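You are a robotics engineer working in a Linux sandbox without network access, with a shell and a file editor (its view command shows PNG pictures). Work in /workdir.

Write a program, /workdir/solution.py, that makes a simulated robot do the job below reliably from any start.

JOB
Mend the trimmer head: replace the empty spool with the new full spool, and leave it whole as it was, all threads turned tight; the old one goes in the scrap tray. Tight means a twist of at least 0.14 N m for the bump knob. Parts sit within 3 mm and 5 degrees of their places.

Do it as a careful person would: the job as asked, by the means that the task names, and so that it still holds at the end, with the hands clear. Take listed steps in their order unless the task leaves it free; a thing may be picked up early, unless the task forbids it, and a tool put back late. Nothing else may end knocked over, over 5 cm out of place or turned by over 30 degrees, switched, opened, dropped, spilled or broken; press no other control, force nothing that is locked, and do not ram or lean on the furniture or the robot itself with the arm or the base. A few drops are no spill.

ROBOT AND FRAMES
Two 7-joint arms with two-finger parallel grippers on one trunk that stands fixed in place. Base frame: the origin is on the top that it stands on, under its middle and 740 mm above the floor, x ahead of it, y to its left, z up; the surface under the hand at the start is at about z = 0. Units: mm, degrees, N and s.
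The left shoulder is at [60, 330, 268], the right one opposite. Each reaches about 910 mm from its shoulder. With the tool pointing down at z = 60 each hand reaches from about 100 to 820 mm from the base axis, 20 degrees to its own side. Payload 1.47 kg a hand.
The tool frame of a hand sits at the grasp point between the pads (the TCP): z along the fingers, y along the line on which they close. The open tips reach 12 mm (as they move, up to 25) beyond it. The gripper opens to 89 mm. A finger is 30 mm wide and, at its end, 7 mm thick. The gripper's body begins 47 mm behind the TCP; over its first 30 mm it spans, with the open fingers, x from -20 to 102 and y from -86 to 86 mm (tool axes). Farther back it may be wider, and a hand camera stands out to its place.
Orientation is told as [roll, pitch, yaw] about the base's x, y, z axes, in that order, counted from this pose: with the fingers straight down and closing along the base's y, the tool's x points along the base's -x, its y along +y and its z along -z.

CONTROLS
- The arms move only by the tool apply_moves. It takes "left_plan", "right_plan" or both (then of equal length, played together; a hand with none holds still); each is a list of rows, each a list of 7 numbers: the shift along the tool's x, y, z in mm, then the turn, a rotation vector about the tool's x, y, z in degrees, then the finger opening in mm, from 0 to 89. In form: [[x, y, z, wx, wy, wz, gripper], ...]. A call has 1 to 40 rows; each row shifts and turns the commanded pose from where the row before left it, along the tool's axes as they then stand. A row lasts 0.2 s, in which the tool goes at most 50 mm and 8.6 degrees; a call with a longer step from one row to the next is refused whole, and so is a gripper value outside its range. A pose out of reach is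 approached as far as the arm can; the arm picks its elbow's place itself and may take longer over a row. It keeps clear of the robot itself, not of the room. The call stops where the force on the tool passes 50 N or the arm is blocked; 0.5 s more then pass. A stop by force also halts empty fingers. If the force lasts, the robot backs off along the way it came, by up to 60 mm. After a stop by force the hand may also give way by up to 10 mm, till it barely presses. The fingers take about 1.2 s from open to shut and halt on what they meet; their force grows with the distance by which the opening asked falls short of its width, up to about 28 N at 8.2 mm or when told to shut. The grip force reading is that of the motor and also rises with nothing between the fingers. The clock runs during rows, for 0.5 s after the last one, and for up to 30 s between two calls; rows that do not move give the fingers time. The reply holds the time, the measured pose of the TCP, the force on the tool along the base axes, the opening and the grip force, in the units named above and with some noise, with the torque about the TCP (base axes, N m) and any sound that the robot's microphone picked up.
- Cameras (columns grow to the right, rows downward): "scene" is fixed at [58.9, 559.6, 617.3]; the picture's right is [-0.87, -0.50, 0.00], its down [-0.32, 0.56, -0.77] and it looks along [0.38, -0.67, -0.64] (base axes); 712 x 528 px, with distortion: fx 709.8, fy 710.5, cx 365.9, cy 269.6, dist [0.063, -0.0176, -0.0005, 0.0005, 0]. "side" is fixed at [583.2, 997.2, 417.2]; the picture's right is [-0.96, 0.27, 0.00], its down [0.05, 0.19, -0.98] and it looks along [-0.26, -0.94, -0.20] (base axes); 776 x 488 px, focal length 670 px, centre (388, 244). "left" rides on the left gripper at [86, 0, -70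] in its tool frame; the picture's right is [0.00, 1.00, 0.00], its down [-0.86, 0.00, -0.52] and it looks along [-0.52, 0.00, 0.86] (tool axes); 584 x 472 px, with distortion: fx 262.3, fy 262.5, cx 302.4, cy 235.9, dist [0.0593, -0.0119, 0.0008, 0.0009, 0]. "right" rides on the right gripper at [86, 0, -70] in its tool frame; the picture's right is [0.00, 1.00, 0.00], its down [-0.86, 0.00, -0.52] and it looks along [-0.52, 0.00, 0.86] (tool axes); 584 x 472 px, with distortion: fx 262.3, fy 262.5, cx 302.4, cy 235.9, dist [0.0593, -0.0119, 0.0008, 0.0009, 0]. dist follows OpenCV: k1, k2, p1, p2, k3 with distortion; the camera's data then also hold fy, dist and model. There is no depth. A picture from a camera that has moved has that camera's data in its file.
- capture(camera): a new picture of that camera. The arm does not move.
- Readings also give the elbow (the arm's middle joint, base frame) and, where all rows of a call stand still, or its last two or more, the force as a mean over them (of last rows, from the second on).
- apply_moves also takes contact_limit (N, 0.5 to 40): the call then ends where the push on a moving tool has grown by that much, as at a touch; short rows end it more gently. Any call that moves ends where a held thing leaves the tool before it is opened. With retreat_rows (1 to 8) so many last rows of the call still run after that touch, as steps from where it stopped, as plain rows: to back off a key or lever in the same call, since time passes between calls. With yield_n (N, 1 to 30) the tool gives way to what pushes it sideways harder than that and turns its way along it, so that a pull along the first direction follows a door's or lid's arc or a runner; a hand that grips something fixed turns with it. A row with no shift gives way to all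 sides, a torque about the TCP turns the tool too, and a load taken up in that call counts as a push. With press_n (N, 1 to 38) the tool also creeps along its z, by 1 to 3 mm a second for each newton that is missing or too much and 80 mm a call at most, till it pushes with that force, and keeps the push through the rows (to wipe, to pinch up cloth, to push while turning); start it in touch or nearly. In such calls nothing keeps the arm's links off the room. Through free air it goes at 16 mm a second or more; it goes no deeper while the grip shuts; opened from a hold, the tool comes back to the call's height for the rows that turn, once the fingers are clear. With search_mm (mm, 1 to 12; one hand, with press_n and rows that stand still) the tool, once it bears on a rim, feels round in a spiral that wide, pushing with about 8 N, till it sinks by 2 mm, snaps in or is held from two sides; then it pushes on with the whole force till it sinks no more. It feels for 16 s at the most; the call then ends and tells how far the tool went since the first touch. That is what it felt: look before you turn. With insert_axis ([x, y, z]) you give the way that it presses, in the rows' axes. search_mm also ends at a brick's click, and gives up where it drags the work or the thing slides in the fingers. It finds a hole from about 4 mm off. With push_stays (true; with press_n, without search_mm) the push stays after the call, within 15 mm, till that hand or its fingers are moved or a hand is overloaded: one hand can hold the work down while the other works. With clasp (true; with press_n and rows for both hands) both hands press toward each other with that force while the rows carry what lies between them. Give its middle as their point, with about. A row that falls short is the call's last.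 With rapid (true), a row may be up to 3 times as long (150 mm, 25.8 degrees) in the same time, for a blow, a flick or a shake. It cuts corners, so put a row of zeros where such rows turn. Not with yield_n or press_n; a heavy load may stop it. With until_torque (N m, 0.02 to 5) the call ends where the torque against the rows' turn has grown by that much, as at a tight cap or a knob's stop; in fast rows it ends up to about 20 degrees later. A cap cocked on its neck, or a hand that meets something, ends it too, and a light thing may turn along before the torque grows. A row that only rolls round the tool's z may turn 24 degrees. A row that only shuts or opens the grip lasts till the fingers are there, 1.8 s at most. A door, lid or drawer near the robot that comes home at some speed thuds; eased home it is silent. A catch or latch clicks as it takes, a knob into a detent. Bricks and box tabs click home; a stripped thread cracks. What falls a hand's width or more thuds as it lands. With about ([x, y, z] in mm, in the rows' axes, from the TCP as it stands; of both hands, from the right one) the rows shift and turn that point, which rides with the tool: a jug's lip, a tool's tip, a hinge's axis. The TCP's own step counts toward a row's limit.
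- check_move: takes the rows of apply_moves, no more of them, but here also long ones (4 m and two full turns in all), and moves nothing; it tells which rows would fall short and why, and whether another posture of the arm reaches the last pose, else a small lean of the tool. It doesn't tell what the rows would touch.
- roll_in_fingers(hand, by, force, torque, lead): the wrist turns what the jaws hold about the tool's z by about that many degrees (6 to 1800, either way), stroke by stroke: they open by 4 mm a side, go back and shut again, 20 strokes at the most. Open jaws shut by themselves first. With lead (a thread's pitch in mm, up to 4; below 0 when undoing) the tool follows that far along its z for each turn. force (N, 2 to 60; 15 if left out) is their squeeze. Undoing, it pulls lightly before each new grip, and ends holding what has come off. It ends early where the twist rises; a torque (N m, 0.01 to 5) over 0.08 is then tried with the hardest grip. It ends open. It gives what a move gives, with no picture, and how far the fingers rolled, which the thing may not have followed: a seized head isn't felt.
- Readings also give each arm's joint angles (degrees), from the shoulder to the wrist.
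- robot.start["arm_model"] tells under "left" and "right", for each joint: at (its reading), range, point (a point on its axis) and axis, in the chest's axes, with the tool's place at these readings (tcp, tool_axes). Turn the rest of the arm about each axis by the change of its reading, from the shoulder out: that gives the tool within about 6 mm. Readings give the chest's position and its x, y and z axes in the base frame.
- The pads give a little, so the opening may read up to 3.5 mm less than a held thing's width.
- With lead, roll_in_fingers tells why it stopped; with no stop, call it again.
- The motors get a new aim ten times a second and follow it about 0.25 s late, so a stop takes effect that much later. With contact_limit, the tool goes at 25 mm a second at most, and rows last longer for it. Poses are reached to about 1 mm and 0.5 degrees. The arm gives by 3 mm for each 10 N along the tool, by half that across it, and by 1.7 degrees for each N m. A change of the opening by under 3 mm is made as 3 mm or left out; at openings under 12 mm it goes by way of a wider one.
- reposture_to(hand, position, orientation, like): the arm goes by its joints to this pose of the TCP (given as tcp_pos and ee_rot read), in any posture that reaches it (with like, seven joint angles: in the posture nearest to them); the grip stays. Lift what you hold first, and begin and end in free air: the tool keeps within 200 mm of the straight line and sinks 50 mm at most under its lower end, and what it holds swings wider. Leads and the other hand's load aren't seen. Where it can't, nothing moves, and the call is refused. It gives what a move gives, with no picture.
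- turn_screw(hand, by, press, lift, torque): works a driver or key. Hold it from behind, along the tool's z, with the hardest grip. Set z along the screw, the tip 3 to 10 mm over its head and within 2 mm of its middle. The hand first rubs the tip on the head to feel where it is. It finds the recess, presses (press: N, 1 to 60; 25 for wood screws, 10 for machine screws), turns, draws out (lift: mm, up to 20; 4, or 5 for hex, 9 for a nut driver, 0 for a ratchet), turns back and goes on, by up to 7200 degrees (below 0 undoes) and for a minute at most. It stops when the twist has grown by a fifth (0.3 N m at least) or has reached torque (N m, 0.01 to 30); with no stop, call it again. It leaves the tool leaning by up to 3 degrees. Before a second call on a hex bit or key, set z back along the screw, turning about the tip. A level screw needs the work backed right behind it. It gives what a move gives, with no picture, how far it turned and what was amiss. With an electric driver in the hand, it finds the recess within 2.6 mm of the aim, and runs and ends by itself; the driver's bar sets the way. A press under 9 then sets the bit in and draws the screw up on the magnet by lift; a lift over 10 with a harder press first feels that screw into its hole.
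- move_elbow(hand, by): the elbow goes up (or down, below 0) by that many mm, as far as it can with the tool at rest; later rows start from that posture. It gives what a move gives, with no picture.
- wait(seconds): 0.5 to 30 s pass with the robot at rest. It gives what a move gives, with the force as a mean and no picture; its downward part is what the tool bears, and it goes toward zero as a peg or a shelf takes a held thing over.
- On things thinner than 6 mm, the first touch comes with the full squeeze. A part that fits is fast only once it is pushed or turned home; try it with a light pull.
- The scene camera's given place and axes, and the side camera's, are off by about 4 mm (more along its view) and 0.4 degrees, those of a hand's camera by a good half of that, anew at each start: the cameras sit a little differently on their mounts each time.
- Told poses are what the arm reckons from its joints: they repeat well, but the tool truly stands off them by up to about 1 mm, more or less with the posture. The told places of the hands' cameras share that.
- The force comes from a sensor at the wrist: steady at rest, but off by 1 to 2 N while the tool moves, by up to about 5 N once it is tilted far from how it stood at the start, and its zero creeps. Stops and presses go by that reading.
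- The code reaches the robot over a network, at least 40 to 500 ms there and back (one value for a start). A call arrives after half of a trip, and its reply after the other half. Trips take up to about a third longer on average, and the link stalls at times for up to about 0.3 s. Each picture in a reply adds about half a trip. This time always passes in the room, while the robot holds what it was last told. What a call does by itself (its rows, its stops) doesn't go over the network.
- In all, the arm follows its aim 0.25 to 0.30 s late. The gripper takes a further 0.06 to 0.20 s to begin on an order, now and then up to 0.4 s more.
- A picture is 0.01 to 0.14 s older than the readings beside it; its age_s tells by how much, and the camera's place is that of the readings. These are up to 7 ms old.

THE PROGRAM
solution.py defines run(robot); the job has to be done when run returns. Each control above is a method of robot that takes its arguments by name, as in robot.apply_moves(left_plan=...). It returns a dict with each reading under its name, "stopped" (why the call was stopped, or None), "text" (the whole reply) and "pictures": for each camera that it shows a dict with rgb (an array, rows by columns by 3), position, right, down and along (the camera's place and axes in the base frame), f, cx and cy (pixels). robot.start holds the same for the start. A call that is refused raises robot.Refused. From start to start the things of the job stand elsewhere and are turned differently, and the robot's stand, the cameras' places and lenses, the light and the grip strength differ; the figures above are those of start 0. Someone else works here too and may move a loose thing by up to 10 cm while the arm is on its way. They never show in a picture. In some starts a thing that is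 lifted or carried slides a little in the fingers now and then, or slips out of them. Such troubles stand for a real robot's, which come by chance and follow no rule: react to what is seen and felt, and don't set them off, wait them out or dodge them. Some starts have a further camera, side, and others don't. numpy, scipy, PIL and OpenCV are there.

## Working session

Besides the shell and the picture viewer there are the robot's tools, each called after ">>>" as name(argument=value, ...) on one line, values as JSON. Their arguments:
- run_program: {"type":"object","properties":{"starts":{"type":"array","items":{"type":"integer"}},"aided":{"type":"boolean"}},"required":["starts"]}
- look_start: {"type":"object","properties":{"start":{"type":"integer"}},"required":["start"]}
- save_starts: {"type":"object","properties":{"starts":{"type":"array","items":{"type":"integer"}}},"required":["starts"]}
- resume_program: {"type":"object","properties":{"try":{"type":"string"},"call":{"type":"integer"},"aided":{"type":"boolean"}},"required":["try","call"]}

Start 0 reads:
clock: 0.0
left_tcp_pos: [462.0, 29.8, 390.4]
left_ee_rot: [0.0, 0.0, 0.0]
left_force: [0.0, 0.0, 0.0]
left_ft_torque: [0.0, 0.0, 0.0]
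left_width: 88.8
left_grip_force: 0.1
left_joint angles: [22.1, 6.6, 16.1, 82.6, -1.9, 91.1, -141.9]
left_elbow: [132.2, 285.0, 553.0]
right_tcp_pos: [429.5, -326.6, 301.2]
right_ee_rot: [0.1, 0.1, 0.0]
right_force: [0.0, 0.0, 0.0]
right_ft_torque: [0.0, 0.0, 0.0]
right_width: 88.8
right_grip_force: 0.0
right_joint angles: [-53.1, -30.9, 42.5, 125.0, 20.7, 79.6, 161.1]
right_elbow: [18.1, -215.1, 538.9]
chest position: [0.1, 0.0, 268.1]
chest axes: [[1.0, 0.0, 0.0], [0.0, 1.0, 0.0], [0.0, 0.0, 1.0]]
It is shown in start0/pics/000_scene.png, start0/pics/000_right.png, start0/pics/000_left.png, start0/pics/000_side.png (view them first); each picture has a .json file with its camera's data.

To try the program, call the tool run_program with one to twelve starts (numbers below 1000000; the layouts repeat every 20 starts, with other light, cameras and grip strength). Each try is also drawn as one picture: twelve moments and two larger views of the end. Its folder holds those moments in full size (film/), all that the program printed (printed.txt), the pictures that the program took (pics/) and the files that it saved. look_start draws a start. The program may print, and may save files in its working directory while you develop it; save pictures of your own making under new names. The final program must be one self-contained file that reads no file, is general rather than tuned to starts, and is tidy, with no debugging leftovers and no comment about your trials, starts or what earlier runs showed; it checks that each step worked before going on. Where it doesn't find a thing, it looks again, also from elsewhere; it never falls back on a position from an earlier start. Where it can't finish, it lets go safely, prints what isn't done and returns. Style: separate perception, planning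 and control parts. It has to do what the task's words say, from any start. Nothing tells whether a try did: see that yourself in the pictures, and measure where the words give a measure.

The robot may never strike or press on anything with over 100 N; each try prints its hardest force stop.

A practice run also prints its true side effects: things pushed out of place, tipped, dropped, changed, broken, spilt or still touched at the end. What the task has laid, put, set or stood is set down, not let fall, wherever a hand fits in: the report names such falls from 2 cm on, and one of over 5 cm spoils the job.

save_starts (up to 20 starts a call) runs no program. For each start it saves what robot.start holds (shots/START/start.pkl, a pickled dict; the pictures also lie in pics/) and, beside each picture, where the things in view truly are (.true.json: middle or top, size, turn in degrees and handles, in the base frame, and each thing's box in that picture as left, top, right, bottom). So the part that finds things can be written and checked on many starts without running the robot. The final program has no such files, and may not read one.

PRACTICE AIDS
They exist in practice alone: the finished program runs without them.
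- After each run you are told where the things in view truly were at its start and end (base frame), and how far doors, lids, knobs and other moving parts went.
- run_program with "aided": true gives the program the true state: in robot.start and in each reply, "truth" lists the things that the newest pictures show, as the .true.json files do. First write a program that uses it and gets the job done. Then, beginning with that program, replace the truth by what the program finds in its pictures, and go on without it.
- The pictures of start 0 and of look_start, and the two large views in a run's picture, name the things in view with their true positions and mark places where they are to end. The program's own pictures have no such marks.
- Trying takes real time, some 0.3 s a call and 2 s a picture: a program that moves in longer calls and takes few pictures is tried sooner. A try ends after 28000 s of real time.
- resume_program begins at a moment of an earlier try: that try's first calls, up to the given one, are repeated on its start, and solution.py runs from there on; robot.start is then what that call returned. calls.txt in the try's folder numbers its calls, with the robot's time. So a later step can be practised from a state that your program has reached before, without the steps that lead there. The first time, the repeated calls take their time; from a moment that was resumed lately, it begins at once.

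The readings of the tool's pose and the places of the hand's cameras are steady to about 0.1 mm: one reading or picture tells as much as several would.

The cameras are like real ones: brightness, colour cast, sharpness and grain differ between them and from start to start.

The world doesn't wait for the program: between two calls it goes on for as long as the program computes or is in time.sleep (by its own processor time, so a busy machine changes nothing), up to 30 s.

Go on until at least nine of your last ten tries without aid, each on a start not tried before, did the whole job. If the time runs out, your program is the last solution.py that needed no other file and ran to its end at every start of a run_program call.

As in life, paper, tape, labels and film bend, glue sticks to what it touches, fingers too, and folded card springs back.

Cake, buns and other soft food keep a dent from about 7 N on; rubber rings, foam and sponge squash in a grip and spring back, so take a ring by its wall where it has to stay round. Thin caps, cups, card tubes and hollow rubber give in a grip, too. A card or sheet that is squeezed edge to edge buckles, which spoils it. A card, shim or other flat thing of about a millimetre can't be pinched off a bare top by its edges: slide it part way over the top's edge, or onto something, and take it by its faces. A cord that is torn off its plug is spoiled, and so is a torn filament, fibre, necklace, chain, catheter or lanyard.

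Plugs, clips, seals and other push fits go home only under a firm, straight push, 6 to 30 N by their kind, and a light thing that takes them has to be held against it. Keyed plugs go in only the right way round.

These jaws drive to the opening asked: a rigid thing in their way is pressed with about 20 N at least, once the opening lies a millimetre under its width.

```bash
cd /workdir; ls -la . start0 start0/pics; cat start0/pics/*.json; nproc; python3 -V
```

```text
.:
total 16
drwxr-xr-x  4 agent agent 4096 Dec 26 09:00 .
drwxr-xr-x 22 root  root  4096 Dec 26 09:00 ..
drwxr-xr-x  2 agent agent 4096 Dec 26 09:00 pics
drwxr-xr-x  3 agent agent 4096 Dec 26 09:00 start0

start0:
total 12
drwxr-xr-x 3 agent agent 4096 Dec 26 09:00 .
drwxr-xr-x 4 agent agent 4096 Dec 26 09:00 ..
drwxr-xr-x 2 agent agent 4096 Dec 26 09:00 pics

start0/pics:
total 1740
drwxr-xr-x 2 agent agent   4096 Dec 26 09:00 .
drwxr-xr-x 3 agent agent   4096 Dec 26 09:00 ..
-rw-r--r-- 1 agent agent    269 Jan  1  1970 000_left.json
-rw-r--r-- 1 agent agent 390346 Jan  1  1970 000_left.png
-rw-r--r-- 1 agent agent    272 Jan  1  1970 000_right.json
-rw-r--r-- 1 agent agent 393835 Jan  1  1970 000_right.png
-rw-r--r-- 1 agent agent    273 Jan  1  1970 000_scene.json
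-rw-r--r-- 1 agent agent 482655 Jan  1  1970 000_scene.png
-rw-r--r-- 1 agent agent    193 Jan  1  1970 000_side.json
-rw-r--r-- 1 agent agent 482429 Jan  1  1970 000_side.png
{"position": [375.6, 29.7, 460.9], "right": [-0.0002, 1.0, -0.0002], "down": [0.8548, 0.0004, 0.519], "along": [0.519, -0.0001, -0.8548], "f": 262.3, "cx": 302.4, "cy": 235.9, "fy": 262.5, "dist": [0.0593, -0.0119, 0.0008, 0.0009, 0], "model": "radial", "age_s": 0.035}{"position": [344.0, -326.8, 372.1], "right": [0.0007, 1.0, 0.0002], "down": [0.8558, -0.0007, 0.5173], "along": [0.5173, -0.0003, -0.8558], "f": 262.3, "cx": 302.4, "cy": 235.9, "fy": 262.5, "dist": [0.0593, -0.0119, 0.0008, 0.0009, 0], "model": "radial", "age_s": 0.021}{"position": [58.9, 559.6, 617.3], "right": [-0.8687, -0.4954, 0.0], "down": [-0.3183, 0.5583, -0.7662], "along": [0.3795, -0.6656, -0.6427], "f": 709.8, "cx": 365.9, "cy": 269.6, "fy": 710.5, "dist": [0.063, -0.0176, -0.0005, 0.0005, 0], "model": "radial", "age_s": 0.102}{"position": [583.2, 997.2, 417.2], "right": [-0.9633, 0.2683, 0.0], "down": [0.053, 0.1905, -0.9803], "along": [-0.263, -0.9443, -0.1977], "f": 670.4, "cx": 388.0, "cy": 244.0, "age_s": 0.056}2
Python 3.13.15
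```

View /workdir/start0/pics/000_scene.png

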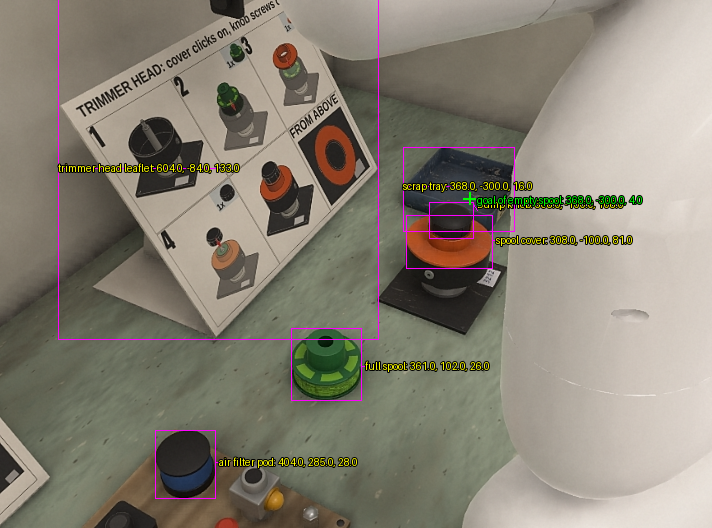

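View /workdir/start0/pics/000_right.png

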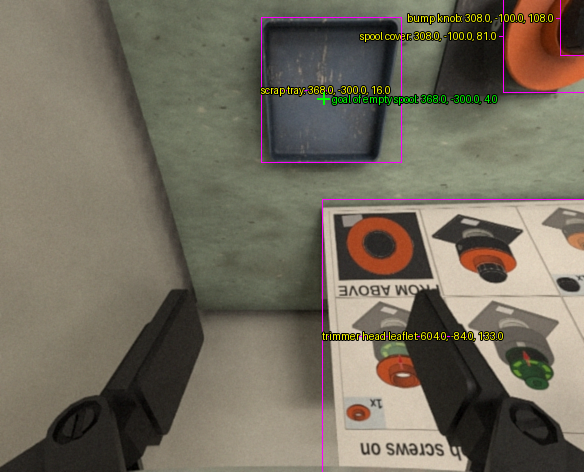

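View /workdir/start0/pics/000_left.png

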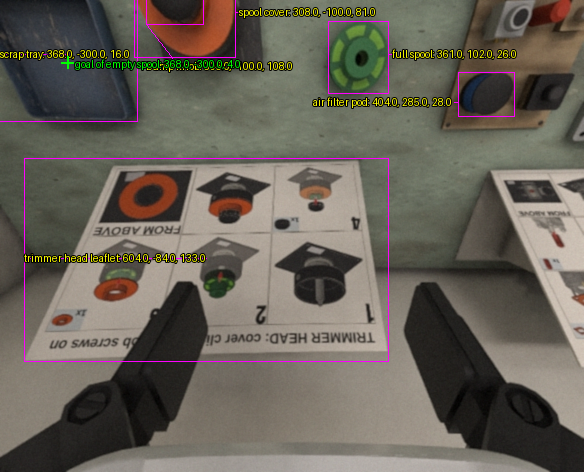

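View /workdir/start0/pics/000_side.png

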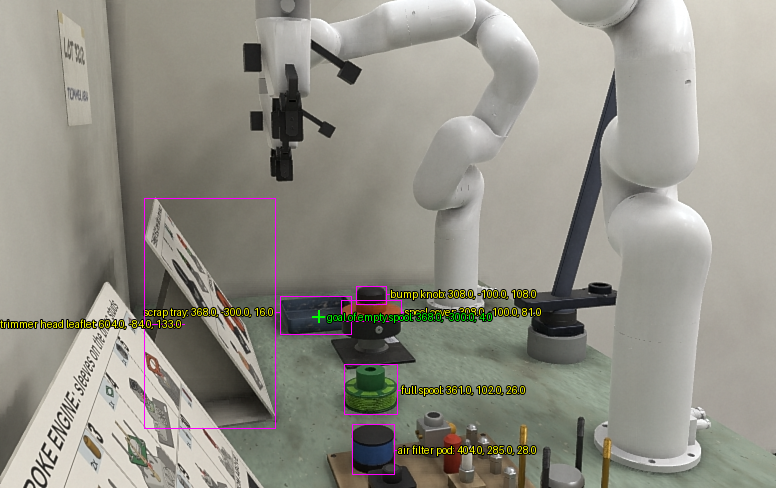

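>>> save_starts(starts=[0,1,2,3,4,5,6,7,8,9,10,11,12,13,14,15,16,17,18,19])

```text
shots/0: start.pkl, pics/000_scene.true.json, pics/000_right.true.json, pics/000_left.true.json, pics/000_side.true.json
shots/1: start.pkl, pics/000_scene.true.json, pics/000_right.true.json, pics/000_left.true.json, pics/000_side.true.json
shots/2: start.pkl, pics/000_scene.true.json, pics/000_right.true.json, pics/000_left.true.json, pics/000_side.true.json
shots/3: start.pkl, pics/000_scene.true.json, pics/000_right.true.json, pics/000_left.true.json, pics/000_side.true.json
shots/4: start.pkl, pics/000_scene.true.json, pics/000_right.true.json, pics/000_left.true.json, pics/000_side.true.json
shots/5: start.pkl, pics/000_scene.true.json, pics/000_right.true.json, pics/000_left.true.json, pics/000_side.true.json
shots/6: start.pkl, pics/000_scene.true.json, pics/000_right.true.json, pics/000_left.true.json, pics/000_side.true.json
shots/7: start.pkl, pics/000_scene.true.json, pics/000_right.true.json, pics/000_left.true.json, pics/000_side.true.json
shots/8: start.pkl, pics/000_scene.true.json, pics/000_right.true.json, pics/000_left.true.json, pics/000_side.true.json
shots/9: start.pkl, pics/000_scene.true.json, pics/000_right.true.json, pics/000_left.true.json, pics/000_side.true.json
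shots/10: start.pkl, pics/000_scene.true.json, pics/000_right.true.json, pics/000_left.true.json, pics/000_side.true.json
shots/11: start.pkl, pics/000_scene.true.json, pics/000_right.true.json, pics/000_left.true.json, pics/000_side.true.json
shots/12: start.pkl, pics/000_scene.true.json, pics/000_right.true.json, pics/000_left.true.json, pics/000_side.true.json
shots/13: start.pkl, pics/000_scene.true.json, pics/000_right.true.json, pics/000_left.true.json, pics/000_side.true.json
shots/14: start.pkl, pics/000_scene.true.json, pics/000_right.true.json, pics/000_left.true.json, pics/000_side.true.json
shots/15: start.pkl, pics/000_scene.true.json, pics/000_right.true.json, pics/000_left.true.json, pics/000_side.true.json
shots/16: start.pkl, pics/000_scene.true.json, pics/000_right.true.json, pics/000_left.true.json, pics/000_side.true.json
shots/17: start.pkl, pics/000_scene.true.json, pics/000_right.true.json, pics/000_left.true.json, pics/000_side.true.json
shots/18: start.pkl, pics/000_scene.true.json, pics/000_right.true.json, pics/000_left.true.json, pics/000_side.true.json
shots/19: start.pkl, pics/000_scene.true.json, pics/000_right.true.json, pics/000_left.true.json, pics/000_side.true.json
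```

```bash
cd /workdir; ls -R shots | head -40; ls pics | head; for f in shots/0/pics/*.true.json; do echo $f; cat $f; echo; done
```

```text
shots:
0
1
10
11
12
13
14
15
16
17
18
19
2
3
4
5
6
7
8
9

shots/0:
pics
start.pkl

shots/0/pics:
000_left.json
000_left.png
000_left.true.json
000_right.json
000_right.png
000_right.true.json
000_scene.json
000_scene.png
000_scene.true.json
000_side.json
000_side.png
000_side.true.json

shots/0/pics/000_left.true.json
{"time_s": 0.0, "things": [{"name": "full spool", "centre": [361.0, 102.0, 26.0], "size": [78.0, 78.0, 51.0], "yaw": -158.0, "tilt": 0, "foot_top_z": [0.0, 51.0], "box": [328, 21, 388, 93]}, {"name": "spool cover", "centre": [308.0, -100.0, 81.0], "size": [104.0, 101.0, 26.0], "yaw": -90.0, "tilt": 0, "foot_top_z": [68.0, 94.0], "box": [134, -12, 235, 57]}, {"name": "bump knob", "centre": [308.0, -100.0, 108.0], "size": [50.0, 50.0, 23.0], "yaw": -90.0, "tilt": 0, "foot_top_z": [96.0, 119.0], "box": [146, -11, 203, 24]}, {"name": "scrap", "top": [368.0, -300.0, 4.0], "size": [134.0, 134.0], "yaw": -90.0}, {"name": "scrap tray", "centre": [368.0, -300.0, 16.0], "size": [140.0, 140.0, 32.0], "yaw": -90.0, "tilt": 0, "foot_top_z": [0.0, 32.0], "box": [-6, -12, 137, 121]}, {"name": "trimmer head leaflet", "centre": [604.0, -84.0, 133.0], "size": [420.0, 193.0, 265.0], "yaw": -88.0, "tilt": 0, "foot_top_z": [0.0, 265.0], "box": [24, 158, 388, 361]}, {"name": "air filter pod", "centre": [404.0, 285.0, 28.0], "size": [50.0, 50.0, 39.0], "yaw": -90.0, "tilt": 0, "foot_top_z": [8.0, 47.0], "box": [458, 72, 514, 116]}]}
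shots/0/pics/000_right.true.json
{"time_s": 0.0, "things": [{"name": "full spool", "centre": [361.0, 102.0, 26.0], "size": [78.0, 78.0, 51.0], "yaw": -158.0, "tilt": 0, "foot_top_z": [0.0, 51.0]}, {"name": "spool cover", "centre": [308.0, -100.0, 81.0], "size": [104.0, 101.0, 26.0], "yaw": -90.0, "tilt": 0, "foot_top_z": [68.0, 94.0], "box": [503, -16, 613, 92]}, {"name": "bump knob", "centre": [308.0, -100.0, 108.0], "size": [50.0, 50.0, 23.0], "yaw": -90.0, "tilt": 0, "foot_top_z": [96.0, 119.0], "box": [560, -16, 613, 55]}, {"name": "scrap", "top": [368.0, -300.0, 4.0], "size": [134.0, 134.0], "yaw": -90.0}, {"name": "scrap tray", "centre": [368.0, -300.0, 16.0], "size": [140.0, 140.0, 32.0], "yaw": -90.0, "tilt": 0, "foot_top_z": [0.0, 32.0], "box": [261, 17, 401, 162]}, {"name": "trimmer head leaflet", "centre": [604.0, -84.0, 133.0], "size": [420.0, 193.0, 265.0], "yaw": -88.0, "tilt": 0, "foot_top_z": [0.0, 265.0], "box": [322, 199, 614, 477]}, {"name": "air filter pod", "centre": [404.0, 285.0, 28.0], "size": [50.0, 50.0, 39.0], "yaw": -90.0, "tilt": 0, "foot_top_z": [8.0, 47.0]}]}
shots/0/pics/000_scene.true.json
{"time_s": 0.0, "things": [{"name": "full spool", "centre": [361.0, 102.0, 26.0], "size": [78.0, 78.0, 51.0], "yaw": -158.0, "tilt": 0, "foot_top_z": [0.0, 51.0], "box": [291, 328, 361, 400]}, {"name": "spool cover", "centre": [308.0, -100.0, 81.0], "size": [104.0, 101.0, 26.0], "yaw": -90.0, "tilt": 0, "foot_top_z": [68.0, 94.0], "box": [406, 215, 492, 268]}, {"name": "bump knob", "centre": [308.0, -100.0, 108.0], "size": [50.0, 50.0, 23.0], "yaw": -90.0, "tilt": 0, "foot_top_z": [96.0, 119.0], "box": [429, 202, 473, 238]}, {"name": "scrap", "top": [368.0, -300.0, 4.0], "size": [134.0, 134.0], "yaw": -90.0}, {"name": "scrap tray", "centre": [368.0, -300.0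, 16.0], "size": [140.0, 140.0, 32.0], "yaw": -90.0, "tilt": 0, "foot_top_z": [0.0, 32.0], "box": [403, 147, 514, 231]}, {"name": "trimmer head leaflet", "centre": [604.0, -84.0, 133.0], "size": [420.0, 193.0, 265.0], "yaw": -88.0, "tilt": 0, "foot_top_z": [0.0, 265.0], "box": [58, -4, 378, 339]}, {"name": "air filter pod", "centre": [404.0, 285.0, 28.0], "size": [50.0, 50.0, 39.0], "yaw": -90.0, "tilt": 0, "foot_top_z": [8.0, 47.0], "box": [155, 430, 215, 498]}]}
shots/0/pics/000_side.true.json
{"time_s": 0.0, "things": [{"name": "full spool", "centre": [361.0, 102.0, 26.0], "size": [78.0, 78.0, 51.0], "yaw": -158.0, "tilt": 0, "foot_top_z": [0.0, 51.0], "box": [344, 364, 397, 414]}, {"name": "spool cover", "centre": [308.0, -100.0, 81.0], "size": [104.0, 101.0, 26.0], "yaw": -90.0, "tilt": 0, "foot_top_z": [68.0, 94.0], "box": [341, 300, 401, 321]}, {"name": "bump knob", "centre": [308.0, -100.0, 108.0], "size": [50.0, 50.0, 23.0], "yaw": -90.0, "tilt": 0, "foot_top_z": [96.0, 119.0], "box": [356, 286, 386, 304]}, {"name": "scrap", "top": [368.0, -300.0, 4.0], "size": [134.0, 134.0], "yaw": -90.0}, {"name": "scrap tray", "centre": [368.0, -300.0, 16.0], "size": [140.0, 140.0, 32.0], "yaw": -90.0, "tilt": 0, "foot_top_z": [0.0, 32.0], "box": [280, 296, 351, 334]}, {"name": "trimmer head leaflet", "centre": [604.0, -84.0, 133.0], "size": [420.0, 193.0, 265.0], "yaw": -88.0, "tilt": 0, "foot_top_z": [0.0, 265.0], "box": [144, 198, 275, 428]}, {"name": "air filter pod", "centre": [404.0, 285.0, 28.0], "size": [50.0, 50.0, 39.0], "yaw": -90.0, "tilt": 0, "foot_top_z": [8.0, 47.0], "box": [352, 424, 394, 474]}]}
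```

```bash
cd /workdir; cat > /tmp/a.py <<'E'
import json,pickle,glob
from PIL import Image
for s in range(20):
    d=pickle.load(open(f'shots/{s}/start.pkl','rb'))
    print('---',s, d['left_tcp_pos'],d['right_tcp_pos'],d['left_ee_rot'],d['right_ee_rot'],list(d['pictures']), d['chest position'], d['pictures']['scene']['position'], d['pictures']['scene']['rgb'].shape,d['pictures']['left']['rgb'].shape,d['pictures']['left']['f'])
    for t in json.load(open(f'shots/{s}/pics/000_scene.true.json'))['things']:
        print('  ',t['name'],t.get('centre',t.get('top')),t['size'],t['yaw'],t.get('foot_top_z'))
d=pickle.load(open(f'shots/0/start.pkl','rb'))
for k,v in d.items():
    if k!='pictures': print(k,v)
print({k:v for k,v in d['pictures']['left'].items() if k!='rgb'})
E
python3 /tmp/a.py
```

```text
--- 0 [462.0, 29.8, 390.4] [429.5, -326.6, 301.2] [0.0, 0.0, 0.0] [0.1, 0.1, 0.0] ['scene', 'right', 'left', 'side'] [0.1, 0.0, 268.1] [ 58.9 559.6 617.3] (528, 712, 3) (472, 584, 3) 262.3
   full spool [361.0, 102.0, 26.0] [78.0, 78.0, 51.0] -158.0 [0.0, 51.0]
   spool cover [308.0, -100.0, 81.0] [104.0, 101.0, 26.0] -90.0 [68.0, 94.0]
   bump knob [308.0, -100.0, 108.0] [50.0, 50.0, 23.0] -90.0 [96.0, 119.0]
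   scrap [368.0, -300.0, 4.0] [134.0, 134.0] -90.0 None
   scrap tray [368.0, -300.0, 16.0] [140.0, 140.0, 32.0] -90.0 [0.0, 32.0]
   trimmer head leaflet [604.0, -84.0, 133.0] [420.0, 193.0, 265.0] -88.0 [0.0, 265.0]
   air filter pod [404.0, 285.0, 28.0] [50.0, 50.0, 39.0] -90.0 [8.0, 47.0]
--- 1 [317.1, 43.4, 404.3] [397.7, -237.6, 324.7] [0.0, 0.0, 0.0] [0.0, -0.1, 0.1] ['scene', 'right', 'left', 'side'] [0.1, -0.0, 267.9] [-337.9  346.   646.3] (528, 712, 3) (472, 584, 3) 262.3
   full spool [210.0, 136.0, 26.0] [78.0, 78.0, 51.0] -15.0 [0.0, 51.0]
   spool cover [258.0, -50.0, 81.0] [104.0, 101.0, 26.0] -90.0 [68.0, 94.0]
   bump knob [258.0, -50.0, 108.0] [50.0, 50.0, 23.0] -90.0 [96.0, 119.0]
   scrap [318.0, -250.0, 4.0] [134.0, 134.0] -90.0 None
   trimmer head leaflet [538.0, -92.0, 133.0] [420.0, 193.0, 265.0] -81.0 [0.0, 265.0]
   scrap tray [318.0, -250.0, 16.0] [140.0, 140.0, 32.0] -90.0 [0.0, 32.0]
--- 2 [462.1, -24.8, 356.4] [363.9, -501.9, 374.2] [0.0, 0.0, 0.0] [0.0, 0.0, 0.0] ['scene', 'right', 'left', 'side'] [0.0, 0.0, 267.9] [-179.1  153.4  873.4] (528, 712, 3) (472, 584, 3) 262.3
   full spool [169.0, 30.0, 26.0] [78.0, 78.0, 51.0] 129.0 [0.0, 51.0]
   spool cover [208.0, -150.0, 81.0] [104.0, 101.0, 26.0] -90.0 [68.0, 94.0]
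   bump knob [208.0, -150.0, 108.0] [50.0, 50.0, 23.0] -90.0 [96.0, 119.0]
   scrap [268.0, -350.0, 4.0] [134.0, 134.0] -90.0 None
   trimmer head leaflet [412.0, -28.0, 133.0] [420.0, 193.0, 265.0] -85.0 [0.0, 265.0]
   scrap tray [268.0, -350.0, 16.0] [140.0, 140.0, 32.0] -90.0 [0.0, 32.0]
   air filter pod [304.0, 235.0, 28.0] [50.0, 50.0, 39.0] -90.0 [8.0, 47.0]
--- 3 [374.7, 113.6, 335.2] [409.3, -215.4, 306.1] [0.0, 0.0, 0.0] [0.1, 0.0, -0.1] ['scene', 'right', 'left', 'side'] [0.1, 0.1, 267.9] [-200.4  385.2  845.7] (528, 712, 3) (472, 584, 3) 262.3
   full spool [179.0, 184.0, 26.0] [78.0, 78.0, 51.0] 63.0 [0.0, 51.0]
   spool cover [258.0, -50.0, 81.0] [104.0, 101.0, 26.0] -90.0 [68.0, 94.0]
   bump knob [258.0, -50.0, 108.0] [50.0, 50.0, 23.0] -90.0 [96.0, 119.0]
   scrap [318.0, -250.0, 4.0] [134.0, 134.0] -90.0 None
   trimmer head leaflet [516.0, -128.0, 133.0] [420.0, 193.0, 265.0] -88.0 [0.0, 265.0]
   scrap tray [318.0, -250.0, 16.0] [140.0, 140.0, 32.0] -90.0 [0.0, 32.0]
   air filter pod [354.0, 335.0, 28.0] [50.0, 50.0, 39.0] -90.0 [8.0, 47.0]
   carburetor [272.0, 329.0, 32.0] [34.0, 50.0, 48.0] -90.0 [8.0, 56.0]
   cap nut [222.0, 321.0, 20.0] [15.0, 15.0, 25.0] -90.0 [8.0, 33.0]
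   plug cap [270.0, 377.0, 30.0] [20.0, 20.0, 43.0] -90.0 [8.0, 51.0]
   cap nut [222.0, 357.0, 20.0] [15.0, 15.0, 25.0] -90.0 [8.0, 33.0]
   reed block [354.0, 417.0, 28.0] [44.0, 44.0, 36.0] -90.0 [10.0, 46.0]
   small spark plug [270.0, 421.0, 39.0] [18.0, 16.0, 58.0] -90.0 [10.0, 68.0]
   cap nut [222.0, 393.0, 20.0] [15.0, 15.0, 25.0] -90.0 [8.0, 33.0]
--- 4 [384.1, 77.3, 305.3] [381.0, -262.7, 309.5] [0.0, 0.0, 0.0] [0.0, 0.0, 0.1] ['scene', 'right', 'left', 'side'] [-0.0, 0.1, 268.1] [ 479.5 1065.6 1280.9] (528, 712, 3) (472, 584, 3) 262.3
   full spool [294.0, 171.0, 26.0] [78.0, 78.0, 51.0] 153.0 [0.0, 51.0]
   spool cover [208.0, -50.0, 81.0] [104.0, 101.0, 26.0] -90.0 [68.0, 94.0]
   bump knob [208.0, -50.0, 108.0] [50.0, 50.0, 23.0] -90.0 [96.0, 119.0]
   scrap [268.0, -250.0, 4.0] [134.0, 134.0] -90.0 None
   trimmer head leaflet [482.0, -124.0, 133.0] [420.0, 193.0, 265.0] -87.0 [0.0, 265.0]
   scrap tray [268.0, -250.0, 16.0] [140.0, 140.0, 32.0] -90.0 [0.0, 32.0]
   air filter pod [304.0, 335.0, 28.0] [50.0, 50.0, 39.0] -90.0 [8.0, 47.0]
   carburetor [222.0, 329.0, 32.0] [34.0, 50.0, 48.0] -90.0 [8.0, 56.0]
   cap nut [172.0, 321.0, 20.0] [15.0, 15.0, 25.0] -90.0 [8.0, 33.0]
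   plug cap [220.0, 377.0, 30.0] [20.0, 20.0, 43.0] -90.0 [8.0, 51.0]
   reed block [304.0, 417.0, 28.0] [44.0, 44.0, 36.0] -90.0 [10.0, 46.0]
--- 5 [462.7, -3.3, 308.5] [465.8, -429.5, 310.0] [0.0, 0.0, 0.0] [0.0, 0.0, 0.0] ['scene', 'right', 'left', 'side'] [0.1, 0.1, 268.0] [-37.2 813.9 805.5] (528, 712, 3) (472, 584, 3) 262.3
   full spool [353.0, 66.0, 26.0] [78.0, 78.0, 51.0] -46.0 [0.0, 51.0]
   spool cover [308.0, -100.0, 81.0] [104.0, 101.0, 26.0] -90.0 [68.0, 94.0]
   bump knob [308.0, -100.0, 108.0] [50.0, 50.0, 23.0] -90.0 [96.0, 119.0]
   scrap [368.0, -300.0, 4.0] [134.0, 134.0] -90.0 None
   trimmer head leaflet [586.0, -49.0, 133.0] [420.0, 193.0, 265.0] -96.0 [0.0, 265.0]
   scrap tray [368.0, -300.0, 16.0] [140.0, 140.0, 32.0] -90.0 [0.0, 32.0]
   air filter pod [404.0, 285.0, 28.0] [50.0, 50.0, 39.0] -90.0 [8.0, 47.0]
   carburetor [322.0, 279.0, 32.0] [34.0, 50.0, 48.0] -90.0 [8.0, 56.0]
   cap nut [272.0, 271.0, 20.0] [15.0, 15.0, 25.0] -90.0 [8.0, 33.0]
--- 6 [380.8, 89.9, 385.2] [362.8, -287.5, 391.7] [-0.1, -0.1, 0.1] [-0.1, 0.1, 0.1] ['scene', 'right', 'left', 'side'] [0.1, -0.0, 268.1] [-107.6  352.7  828. ] (528, 712, 3) (472, 584, 3) 262.3
   full spool [182.0, 94.0, 26.0] [78.0, 78.0, 51.0] -142.0 [0.0, 51.0]
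   spool cover [258.0, -50.0, 81.0] [104.0, 101.0, 26.0] -90.0 [68.0, 94.0]
   bump knob [258.0, -50.0, 108.0] [50.0, 50.0, 23.0] -90.0 [96.0, 119.0]
   scrap [318.0, -250.0, 4.0] [134.0, 134.0] -90.0 None
   trimmer head leaflet [540.0, -156.0, 133.0] [420.0, 193.0, 265.0] -94.0 [0.0, 265.0]
   scrap tray [318.0, -250.0, 16.0] [140.0, 140.0, 32.0] -90.0 [0.0, 32.0]
   air filter pod [354.0, 335.0, 28.0] [50.0, 50.0, 39.0] -90.0 [8.0, 47.0]
   carburetor [272.0, 329.0, 32.0] [34.0, 50.0, 48.0] -90.0 [8.0, 56.0]
--- 7 [462.2, -12.0, 362.6] [477.6, -458.9, 342.2] [0.0, 0.0, 0.0] [0.0, 0.0, 0.0] ['scene', 'right', 'left', 'side'] [-0.1, 0.0, 268.1] [ 11.2 256.3 865.5] (528, 712, 3) (472, 584, 3) 262.3
   full spool [291.0, 81.0, 26.0] [78.0, 78.0, 51.0] 169.0 [0.0, 51.0]
   spool cover [308.0, -150.0, 81.0] [104.0, 101.0, 26.0] -90.0 [68.0, 94.0]
   bump knob [308.0, -150.0, 108.0] [50.0, 50.0, 23.0] -90.0 [96.0, 119.0]
   scrap [368.0, -350.0, 4.0] [134.0, 134.0] -90.0 None
   trimmer head leaflet [609.0, -234.0, 133.0] [420.0, 193.0, 265.0] -95.0 [0.0, 265.0]
   scrap tray [368.0, -350.0, 16.0] [140.0, 140.0, 32.0] -90.0 [0.0, 32.0]
   air filter pod [404.0, 235.0, 28.0] [50.0, 50.0, 39.0] -90.0 [8.0, 47.0]
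   carburetor [322.0, 229.0, 32.0] [34.0, 50.0, 48.0] -90.0 [8.0, 56.0]
--- 8 [385.6, 68.0, 299.6] [371.7, -275.6, 336.0] [0.0, 0.0, 0.0] [0.1, 0.0, 0.0] ['scene', 'right', 'left', 'side'] [-0.1, -0.1, 267.9] [-179.   360.3  768. ] (528, 712, 3) (472, 584, 3) 262.3
   full spool [293.0, 113.0, 26.0] [78.0, 78.0, 51.0] -43.0 [0.0, 51.0]
   spool cover [258.0, -50.0, 81.0] [104.0, 101.0, 26.0] -90.0 [68.0, 94.0]
   bump knob [258.0, -50.0, 108.0] [50.0, 50.0, 23.0] -90.0 [96.0, 119.0]
   scrap [318.0, -250.0, 4.0] [134.0, 134.0] -90.0 None
   trimmer head leaflet [536.0, -160.0, 133.0] [420.0, 193.0, 265.0] -84.0 [0.0, 265.0]
   scrap tray [318.0, -250.0, 16.0] [140.0, 140.0, 32.0] -90.0 [0.0, 32.0]
   air filter pod [354.0, 335.0, 28.0] [50.0, 50.0, 39.0] -90.0 [8.0, 47.0]
   carburetor [272.0, 329.0, 32.0] [34.0, 50.0, 48.0] -90.0 [8.0, 56.0]
   plug cap [270.0, 377.0, 30.0] [20.0, 20.0, 43.0] -90.0 [8.0, 51.0]
   reed block [354.0, 417.0, 28.0] [44.0, 44.0, 36.0] -90.0 [10.0, 46.0]
--- 9 [461.7, 33.9, 344.4] [393.3, -244.0, 345.8] [0.0, -0.1, 0.0] [-0.1, 0.0, 0.0] ['scene', 'right', 'left', 'side'] [-0.1, 0.0, 268.0] [-179.3  273.4  826.2] (528, 712, 3) (472, 584, 3) 262.3
   full spool [166.0, 28.0, 26.0] [78.0, 78.0, 51.0] 117.0 [0.0, 51.0]
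   spool cover [308.0, -50.0, 81.0] [104.0, 101.0, 26.0] -90.0 [68.0, 94.0]
   bump knob [308.0, -50.0, 108.0] [50.0, 50.0, 23.0] -90.0 [96.0, 119.0]
   scrap [368.0, -250.0, 4.0] [134.0, 134.0] -90.0 None
   trimmer head leaflet [566.0, -142.0, 133.0] [420.0, 193.0, 265.0] -86.0 [0.0, 265.0]
   scrap tray [368.0, -250.0, 16.0] [140.0, 140.0, 32.0] -90.0 [0.0, 32.0]
   air filter pod [404.0, 335.0, 28.0] [50.0, 50.0, 39.0] -90.0 [8.0, 47.0]
   carburetor [322.0, 329.0, 32.0] [34.0, 50.0, 48.0] -90.0 [8.0, 56.0]
--- 10 [317.0, 49.0, 401.9] [330.2, -210.3, 382.3] [-0.1, -0.1, 0.0] [0.0, 0.0, 0.1] ['scene', 'right', 'left', 'side'] [-0.0, -0.1, 268.0] [ 373.2  718.8 1023.3] (528, 712, 3) (472, 584, 3) 262.3
   full spool [272.0, 94.0, 26.0] [78.0, 78.0, 51.0] 152.0 [0.0, 51.0]
   spool cover [308.0, -50.0, 81.0] [104.0, 101.0, 26.0] -90.0 [68.0, 94.0]
   bump knob [308.0, -50.0, 108.0] [50.0, 50.0, 23.0] -90.0 [96.0, 119.0]
   scrap [368.0, -250.0, 4.0] [134.0, 134.0] -90.0 None
   scrap tray [368.0, -250.0, 16.0] [140.0, 140.0, 32.0] -90.0 [0.0, 32.0]
   trimmer head leaflet [603.0, -101.0, 133.0] [420.0, 193.0, 265.0] -84.0 [0.0, 265.0]
--- 11 [318.5, 34.7, 404.4] [314.0, -233.9, 390.2] [0.0, 0.0, 0.0] [0.0, 0.0, 0.0] ['scene', 'right', 'left', 'side'] [0.0, 0.0, 268.0] [607.5 224.4 882.5] (528, 712, 3) (472, 584, 3) 262.3
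   full spool [207.0, 102.0, 26.0] [78.0, 78.0, 51.0] -137.0 [0.0, 51.0]
   spool cover [308.0, -100.0, 81.0] [104.0, 101.0, 26.0] -90.0 [68.0, 94.0]
   bump knob [308.0, -100.0, 108.0] [50.0, 50.0, 23.0] -90.0 [96.0, 119.0]
   scrap [368.0, -300.0, 4.0] [134.0, 134.0] -90.0 None
   scrap tray [368.0, -300.0, 16.0] [140.0, 140.0, 32.0] -90.0 [0.0, 32.0]
   trimmer head leaflet [587.0, -129.0, 133.0] [420.0, 193.0, 265.0] -100.0 [0.0, 265.0]
   carburetor [322.0, 279.0, 32.0] [34.0, 50.0, 48.0] -90.0 [8.0, 56.0]
--- 12 [462.2, 30.7, 360.1] [354.9, -295.9, 366.4] [-0.1, -0.1, 0.0] [0.1, 0.0, 0.2] ['scene', 'right', 'left', 'side'] [0.0, -0.1, 267.9] [-348.3  361.5  737.7] (528, 712, 3) (472, 584, 3) 262.3
   full spool [86.0, 112.0, 26.0] [78.0, 78.0, 51.0] 140.0 [0.0, 51.0]
   spool cover [258.0, -100.0, 81.0] [104.0, 101.0, 26.0] -90.0 [68.0, 94.0]
   bump knob [258.0, -100.0, 108.0] [50.0, 50.0, 23.0] -90.0 [96.0, 119.0]
   scrap [318.0, -300.0, 4.0] [134.0, 134.0] -90.0 None
   trimmer head leaflet [531.0, -178.0, 133.0] [420.0, 193.0, 265.0] -87.0 [0.0, 265.0]
   scrap tray [318.0, -300.0, 16.0] [140.0, 140.0, 32.0] -90.0 [0.0, 32.0]
   air filter pod [354.0, 285.0, 28.0] [50.0, 50.0, 39.0] -90.0 [8.0, 47.0]
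--- 13 [391.4, -5.9, 388.9] [323.8, -424.4, 373.9] [0.0, 0.0, 0.0] [0.0, 0.0, 0.0] ['scene', 'right', 'left', 'side'] [0.1, 0.0, 267.9] [613.1 405.  720.6] (528, 712, 3) (472, 584, 3) 262.3
   full spool [273.0, 77.0, 26.0] [78.0, 78.0, 51.0] 139.0 [0.0, 51.0]
   spool cover [308.0, -150.0, 81.0] [104.0, 101.0, 26.0] -90.0 [68.0, 94.0]
   bump knob [308.0, -150.0, 108.0] [50.0, 50.0, 23.0] -90.0 [96.0, 119.0]
   scrap [368.0, -350.0, 4.0] [134.0, 134.0] -90.0 None
   scrap tray [368.0, -350.0, 16.0] [140.0, 140.0, 32.0] -90.0 [0.0, 32.0]
   trimmer head leaflet [603.0, -173.0, 133.0] [420.0, 193.0, 265.0] -91.0 [0.0, 265.0]
   carburetor [322.0, 229.0, 32.0] [34.0, 50.0, 48.0] -90.0 [8.0, 56.0]
   air filter pod [404.0, 235.0, 28.0] [50.0, 50.0, 39.0] -90.0 [8.0, 47.0]
   cap nut [272.0, 221.0, 20.0] [15.0, 15.0, 25.0] -90.0 [8.0, 33.0]
--- 14 [386.5, 59.9, 300.0] [393.6, -243.7, 295.8] [0.0, 0.0, 0.0] [0.1, 0.0, -0.1] ['scene', 'right', 'left', 'side'] [-0.0, -0.1, 268.1] [-196.8  340.8  844.5] (528, 712, 3) (472, 584, 3) 262.3
   full spool [174.0, 155.0, 26.0] [78.0, 78.0, 51.0] 158.0 [0.0, 51.0]
   spool cover [258.0, -50.0, 81.0] [104.0, 101.0, 26.0] -90.0 [68.0, 94.0]
   bump knob [258.0, -50.0, 108.0] [50.0, 50.0, 23.0] -90.0 [96.0, 119.0]
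   scrap [318.0, -250.0, 4.0] [134.0, 134.0] -90.0 None
   trimmer head leaflet [529.0, 6.0, 133.0] [420.0, 193.0, 265.0] -92.0 [0.0, 265.0]
   scrap tray [318.0, -250.0, 16.0] [140.0, 140.0, 32.0] -90.0 [0.0, 32.0]
   air filter pod [354.0, 335.0, 28.0] [50.0, 50.0, 39.0] -90.0 [8.0, 47.0]
   carburetor [272.0, 329.0, 32.0] [34.0, 50.0, 48.0] -90.0 [8.0, 56.0]
   plug cap [270.0, 377.0, 30.0] [20.0, 20.0, 43.0] -90.0 [8.0, 51.0]
   reed block [354.0, 417.0, 28.0] [44.0, 44.0, 36.0] -90.0 [10.0, 46.0]
--- 15 [461.6, 30.2, 381.0] [365.1, -418.7, 337.9] [0.0, 0.0, 0.0] [0.0, -0.1, 0.0] ['scene', 'right', 'left', 'side'] [-0.1, -0.0, 268.1] [-140.7  298.9  774.8] (528, 712, 3) (472, 584, 3) 262.3
   full spool [251.0, 90.0, 26.0] [78.0, 78.0, 51.0] 24.0 [0.0, 51.0]
   spool cover [208.0, -100.0, 81.0] [104.0, 101.0, 26.0] -90.0 [68.0, 94.0]
   bump knob [208.0, -100.0, 108.0] [50.0, 50.0, 23.0] -90.0 [96.0, 119.0]
   scrap [268.0, -300.0, 4.0] [134.0, 134.0] -90.0 None
   trimmer head leaflet [494.0, -153.0, 133.0] [420.0, 193.0, 265.0] -96.0 [0.0, 265.0]
   scrap tray [268.0, -300.0, 16.0] [140.0, 140.0, 32.0] -90.0 [0.0, 32.0]
--- 16 [386.6, 63.3, 309.5] [355.7, -295.5, 386.1] [0.0, 0.0, 0.1] [-0.1, 0.0, 0.1] ['scene', 'right', 'left', 'side'] [-0.0, 0.0, 268.0] [347.8 548.8 685.8] (528, 712, 3) (472, 584, 3) 262.3
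   full spool [366.0, -6.0, 26.0] [78.0, 78.0, 51.0] -95.0 [0.0, 51.0]
   spool cover [258.0, -50.0, 81.0] [104.0, 101.0, 26.0] -90.0 [68.0, 94.0]
   bump knob [258.0, -50.0, 108.0] [50.0, 50.0, 23.0] -90.0 [96.0, 119.0]
   scrap [318.0, -250.0, 4.0] [134.0, 134.0] -90.0 None
   trimmer head leaflet [547.0, 20.0, 133.0] [420.0, 193.0, 265.0] -83.0 [0.0, 265.0]
   scrap tray [318.0, -250.0, 16.0] [140.0, 140.0, 32.0] -90.0 [0.0, 32.0]
   air filter pod [354.0, 335.0, 28.0] [50.0, 50.0, 39.0] -90.0 [8.0, 47.0]
   carburetor [272.0, 329.0, 32.0] [34.0, 50.0, 48.0] -90.0 [8.0, 56.0]
   cap nut [222.0, 321.0, 20.0] [15.0, 15.0, 25.0] -90.0 [8.0, 33.0]
   plug cap [270.0, 377.0, 30.0] [20.0, 20.0, 43.0] -90.0 [8.0, 51.0]
   cap nut [222.0, 357.0, 20.0] [15.0, 15.0, 25.0] -90.0 [8.0, 33.0]
--- 17 [379.3, 97.9, 399.6] [428.0, -358.2, 338.9] [0.0, 0.0, 0.0] [0.0, 0.0, 0.0] ['scene', 'right', 'left', 'side'] [0.0, -0.0, 267.9] [-42.9 324.7 857.9] (528, 712, 3) (472, 584, 3) 262.3
   full spool [301.0, 81.0, 26.0] [78.0, 78.0, 51.0] -113.0 [0.0, 51.0]
   spool cover [258.0, -50.0, 81.0] [104.0, 101.0, 26.0] -90.0 [68.0, 94.0]
   bump knob [258.0, -50.0, 108.0] [50.0, 50.0, 23.0] -90.0 [96.0, 119.0]
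   scrap [318.0, -250.0, 4.0] [134.0, 134.0] -90.0 None
   trimmer head leaflet [509.0, 16.0, 133.0] [420.0, 193.0, 265.0] -92.0 [0.0, 265.0]
   scrap tray [318.0, -250.0, 16.0] [140.0, 140.0, 32.0] -90.0 [0.0, 32.0]
   air filter pod [354.0, 335.0, 28.0] [50.0, 50.0, 39.0] -90.0 [8.0, 47.0]
   carburetor [272.0, 329.0, 32.0] [34.0, 50.0, 48.0] -90.0 [8.0, 56.0]
--- 18 [386.0, 66.3, 297.4] [362.4, -287.2, 326.4] [0.0, 0.0, 0.0] [0.1, 0.1, 0.1] ['scene', 'right', 'left', 'side'] [-0.1, 0.1, 268.0] [290.8 647.  616. ] (528, 712, 3) (472, 584, 3) 262.3
   full spool [234.0, 145.0, 26.0] [78.0, 78.0, 51.0] 69.0 [0.0, 51.0]
   spool cover [258.0, -50.0, 81.0] [104.0, 101.0, 26.0] -90.0 [68.0, 94.0]
   bump knob [258.0, -50.0, 108.0] [50.0, 50.0, 23.0] -90.0 [96.0, 119.0]
   scrap [318.0, -250.0, 4.0] [134.0, 134.0] -90.0 None
   trimmer head leaflet [528.0, 70.0, 133.0] [420.0, 193.0, 265.0] -81.0 [0.0, 265.0]
   scrap tray [318.0, -250.0, 16.0] [140.0, 140.0, 32.0] -90.0 [0.0, 32.0]
   air filter pod [354.0, 335.0, 28.0] [50.0, 50.0, 39.0] -90.0 [8.0, 47.0]
   carburetor [272.0, 329.0, 32.0] [34.0, 50.0, 48.0] -90.0 [8.0, 56.0]
   cap nut [222.0, 321.0, 20.0] [15.0, 15.0, 25.0] -90.0 [8.0, 33.0]
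   plug cap [270.0, 377.0, 30.0] [20.0, 20.0, 43.0] -90.0 [8.0, 51.0]
   cap nut [222.0, 357.0, 20.0] [15.0, 15.0, 25.0] -90.0 [8.0, 33.0]
   reed block [354.0, 417.0, 28.0] [44.0, 44.0, 36.0] -90.0 [10.0, 46.0]
--- 19 [318.9, 30.4, 404.3] [440.4, -330.6, 303.6] [0.0, 0.0, 0.0] [0.0, 0.0, 0.0] ['scene', 'right', 'left', 'side'] [-0.0, -0.2, 268.0] [-133.5  326.5  826.8] (528, 712, 3) (472, 584, 3) 262.3
   full spool [170.0, 58.0, 26.0] [78.0, 78.0, 51.0] -122.0 [0.0, 51.0]
   spool cover [308.0, -50.0, 81.0] [104.0, 101.0, 26.0] -90.0 [68.0, 94.0]
   bump knob [308.0, -50.0, 108.0] [50.0, 50.0, 23.0] -90.0 [96.0, 119.0]
   scrap [368.0, -250.0, 4.0] [134.0, 134.0] -90.0 None
   scrap tray [368.0, -250.0, 16.0] [140.0, 140.0, 32.0] -90.0 [0.0, 32.0]
   trimmer head leaflet [599.0, -29.0, 133.0] [420.0, 193.0, 265.0] -85.0 [0.0, 265.0]
stopped None
text clock: 0.0
left_tcp_pos: [462.0, 29.8, 390.4]
left_ee_rot: [0.0, 0.0, 0.0]
left_force: [0.0, 0.0, 0.0]
left_ft_torque: [0.0, 0.0, 0.0]
left_width: 88.8
left_grip_force: 0.1
left_joint angles: [22.1, 6.6, 16.1, 82.6, -1.9, 91.1, -141.9]
left_elbow: [132.2, 285.0, 553.0]
right_tcp_pos: [429.5, -326.6, 301.2]
right_ee_rot: [0.1, 0.1, 0.0]
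right_force: [0.0, 0.0, 0.0]
right_ft_torque: [0.0, 0.0, 0.0]
right_width: 88.8
right_grip_force: 0.0
right_joint angles: [-53.1, -30.9, 42.5, 125.0, 20.7, 79.6, 161.1]
right_elbow: [18.1, -215.1, 538.9]
chest position: [0.1, 0.0, 268.1]
chest axes: [[1.0, 0.0, 0.0], [0.0, 1.0, 0.0], [0.0, 0.0, 1.0]]
clock 0.0
left_tcp_pos [462.0, 29.8, 390.4]
left_ee_rot [0.0, 0.0, 0.0]
left_force [0.0, 0.0, 0.0]
left_ft_torque [0.0, 0.0, 0.0]
left_width 88.8
left_grip_force 0.1
left_joint angles [22.1, 6.6, 16.1, 82.6, -1.9, 91.1, -141.9]
left_elbow [132.2, 285.0, 553.0]
right_tcp_pos [429.5, -326.6, 301.2]
right_ee_rot [0.1, 0.1, 0.0]
right_force [0.0, 0.0, 0.0]
right_ft_torque [0.0, 0.0, 0.0]
right_width 88.8
right_grip_force 0.0
right_joint angles [-53.1, -30.9, 42.5, 125.0, 20.7, 79.6, 161.1]
right_elbow [18.1, -215.1, 538.9]
chest position [0.1, 0.0, 268.1]
chest axes [[1.0, 0.0, 0.0], [0.0, 1.0, 0.0], [0.0, 0.0, 1.0]]
arm_model {'left': {'at': [22.15, 6.59, 16.06, 82.57, -1.87, 91.09, -141.92], 'range': [[-175.0, 175.0], [-116.0, 118.0], [-175.0, 175.0], [-3.0, 181.0], [-175.0, 175.0], [-95.0, 178.0], [-175.0, 175.0]], 'point': [[60.0, 330.0, 0.0], [60.0, 330.0, 0.0], [91.2, 317.3, 291.1], [132.1, 285.0, 285.3], [402.0, 76.6, 369.3], [402.0, 76.6, 369.3], [461.9, 29.8, 272.3]], 'axis': [[0.0, 0.0, -1.0], [0.377, 0.9262, 0.0], [-0.1063, 0.0433, -0.9934], [0.6168, 0.7864, -0.0318], [-0.7871, 0.6166, -0.019], [0.6167, 0.7872, 0.0009], [-0.0006, -0.0006, 1.0]], 'slides': [False, False, False, False, False, False, False], 'tcp': [462.0, 29.9, 122.5], 'tool_axes': [[-1.0, -0.0002, -0.0006], [-0.0002, 1.0, 0.0006], [0.0006, 0.0006, -1.0]]}, 'right': {'at': [-53.11, -30.92, 42.48, 125.03, 20.69, 79.59, 161.15], 'range': [[-175.0, 175.0], [-116.0, 118.0], [-175.0, 175.0], [-3.0, 181.0], [-175.0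, 175.0], [-95.0, 178.0], [-175.0, 175.0]], 'point': [[60.0, -330.0, 0.0], [60.0, -330.0, 0.0], [-30.4, -209.6, 251.4], [17.9, -214.9, 271.3], [357.9, -302.3, 280.2], [357.9, -302.3, 280.2], [429.7, -326.8, 183.1]], 'axis': [[0.0, 0.0, 1.0], [0.7997, 0.6003, 0.0], [-0.3085, 0.4109, 0.8579], [0.242, 0.9061, -0.347], [0.9303, -0.3183, -0.1822], [0.3238, 0.9461, 0.0005], [-0.0012, 0.0009, -1.0]], 'slides': [False, False, False, False, False, False, False], 'tcp': [429.5, -326.7, 33.3], 'tool_axes': [[-1.0, 0.0006, 0.0012], [0.0006, 1.0, 0.0009], [-0.0012, 0.0009, -1.0]]}}
{'position': array([375.6,  29.7, 460.9]), 'right': array([-2.e-04,  1.e+00, -2.e-04]), 'down': array([8.548e-01, 4.000e-04, 5.190e-01]), 'along': array([ 5.190e-01, -1.000e-04, -8.548e-01]), 'f': 262.3, 'cx': 302.4, 'cy': 235.9, 'fy': 262.5, 'dist': array([ 0.0593, -0.0119,  0.0008,  0.0009,  0.    ]), 'model': 'radial', 'age_s': 0.035}
```

```bash
cd /workdir; mkdir -p v; cat > /tmp/m.py <<'E'
from PIL import Image
for cam in ['scene']:
  for k in range(2):
    W,H=480,356
    M=Image.new('RGB',(W*4,H*3))
    for i in range(10):
        s=k*10+i
        im=Image.open(f'shots/{s}/pics/000_{cam}.png'); im.thumbnail((W,H))
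        M.paste(im,((i%4)*W,(i//4)*H))
    M.save(f'v/m_{cam}{k}.png')
im=Image.open('shots/0/pics/000_scene.png').crop((50,0,390,340)).resize((1360,1360),Image.LANCZOS).save('v/leaf.png')
E
python3 /tmp/m.py
```

```text
(no output)
```

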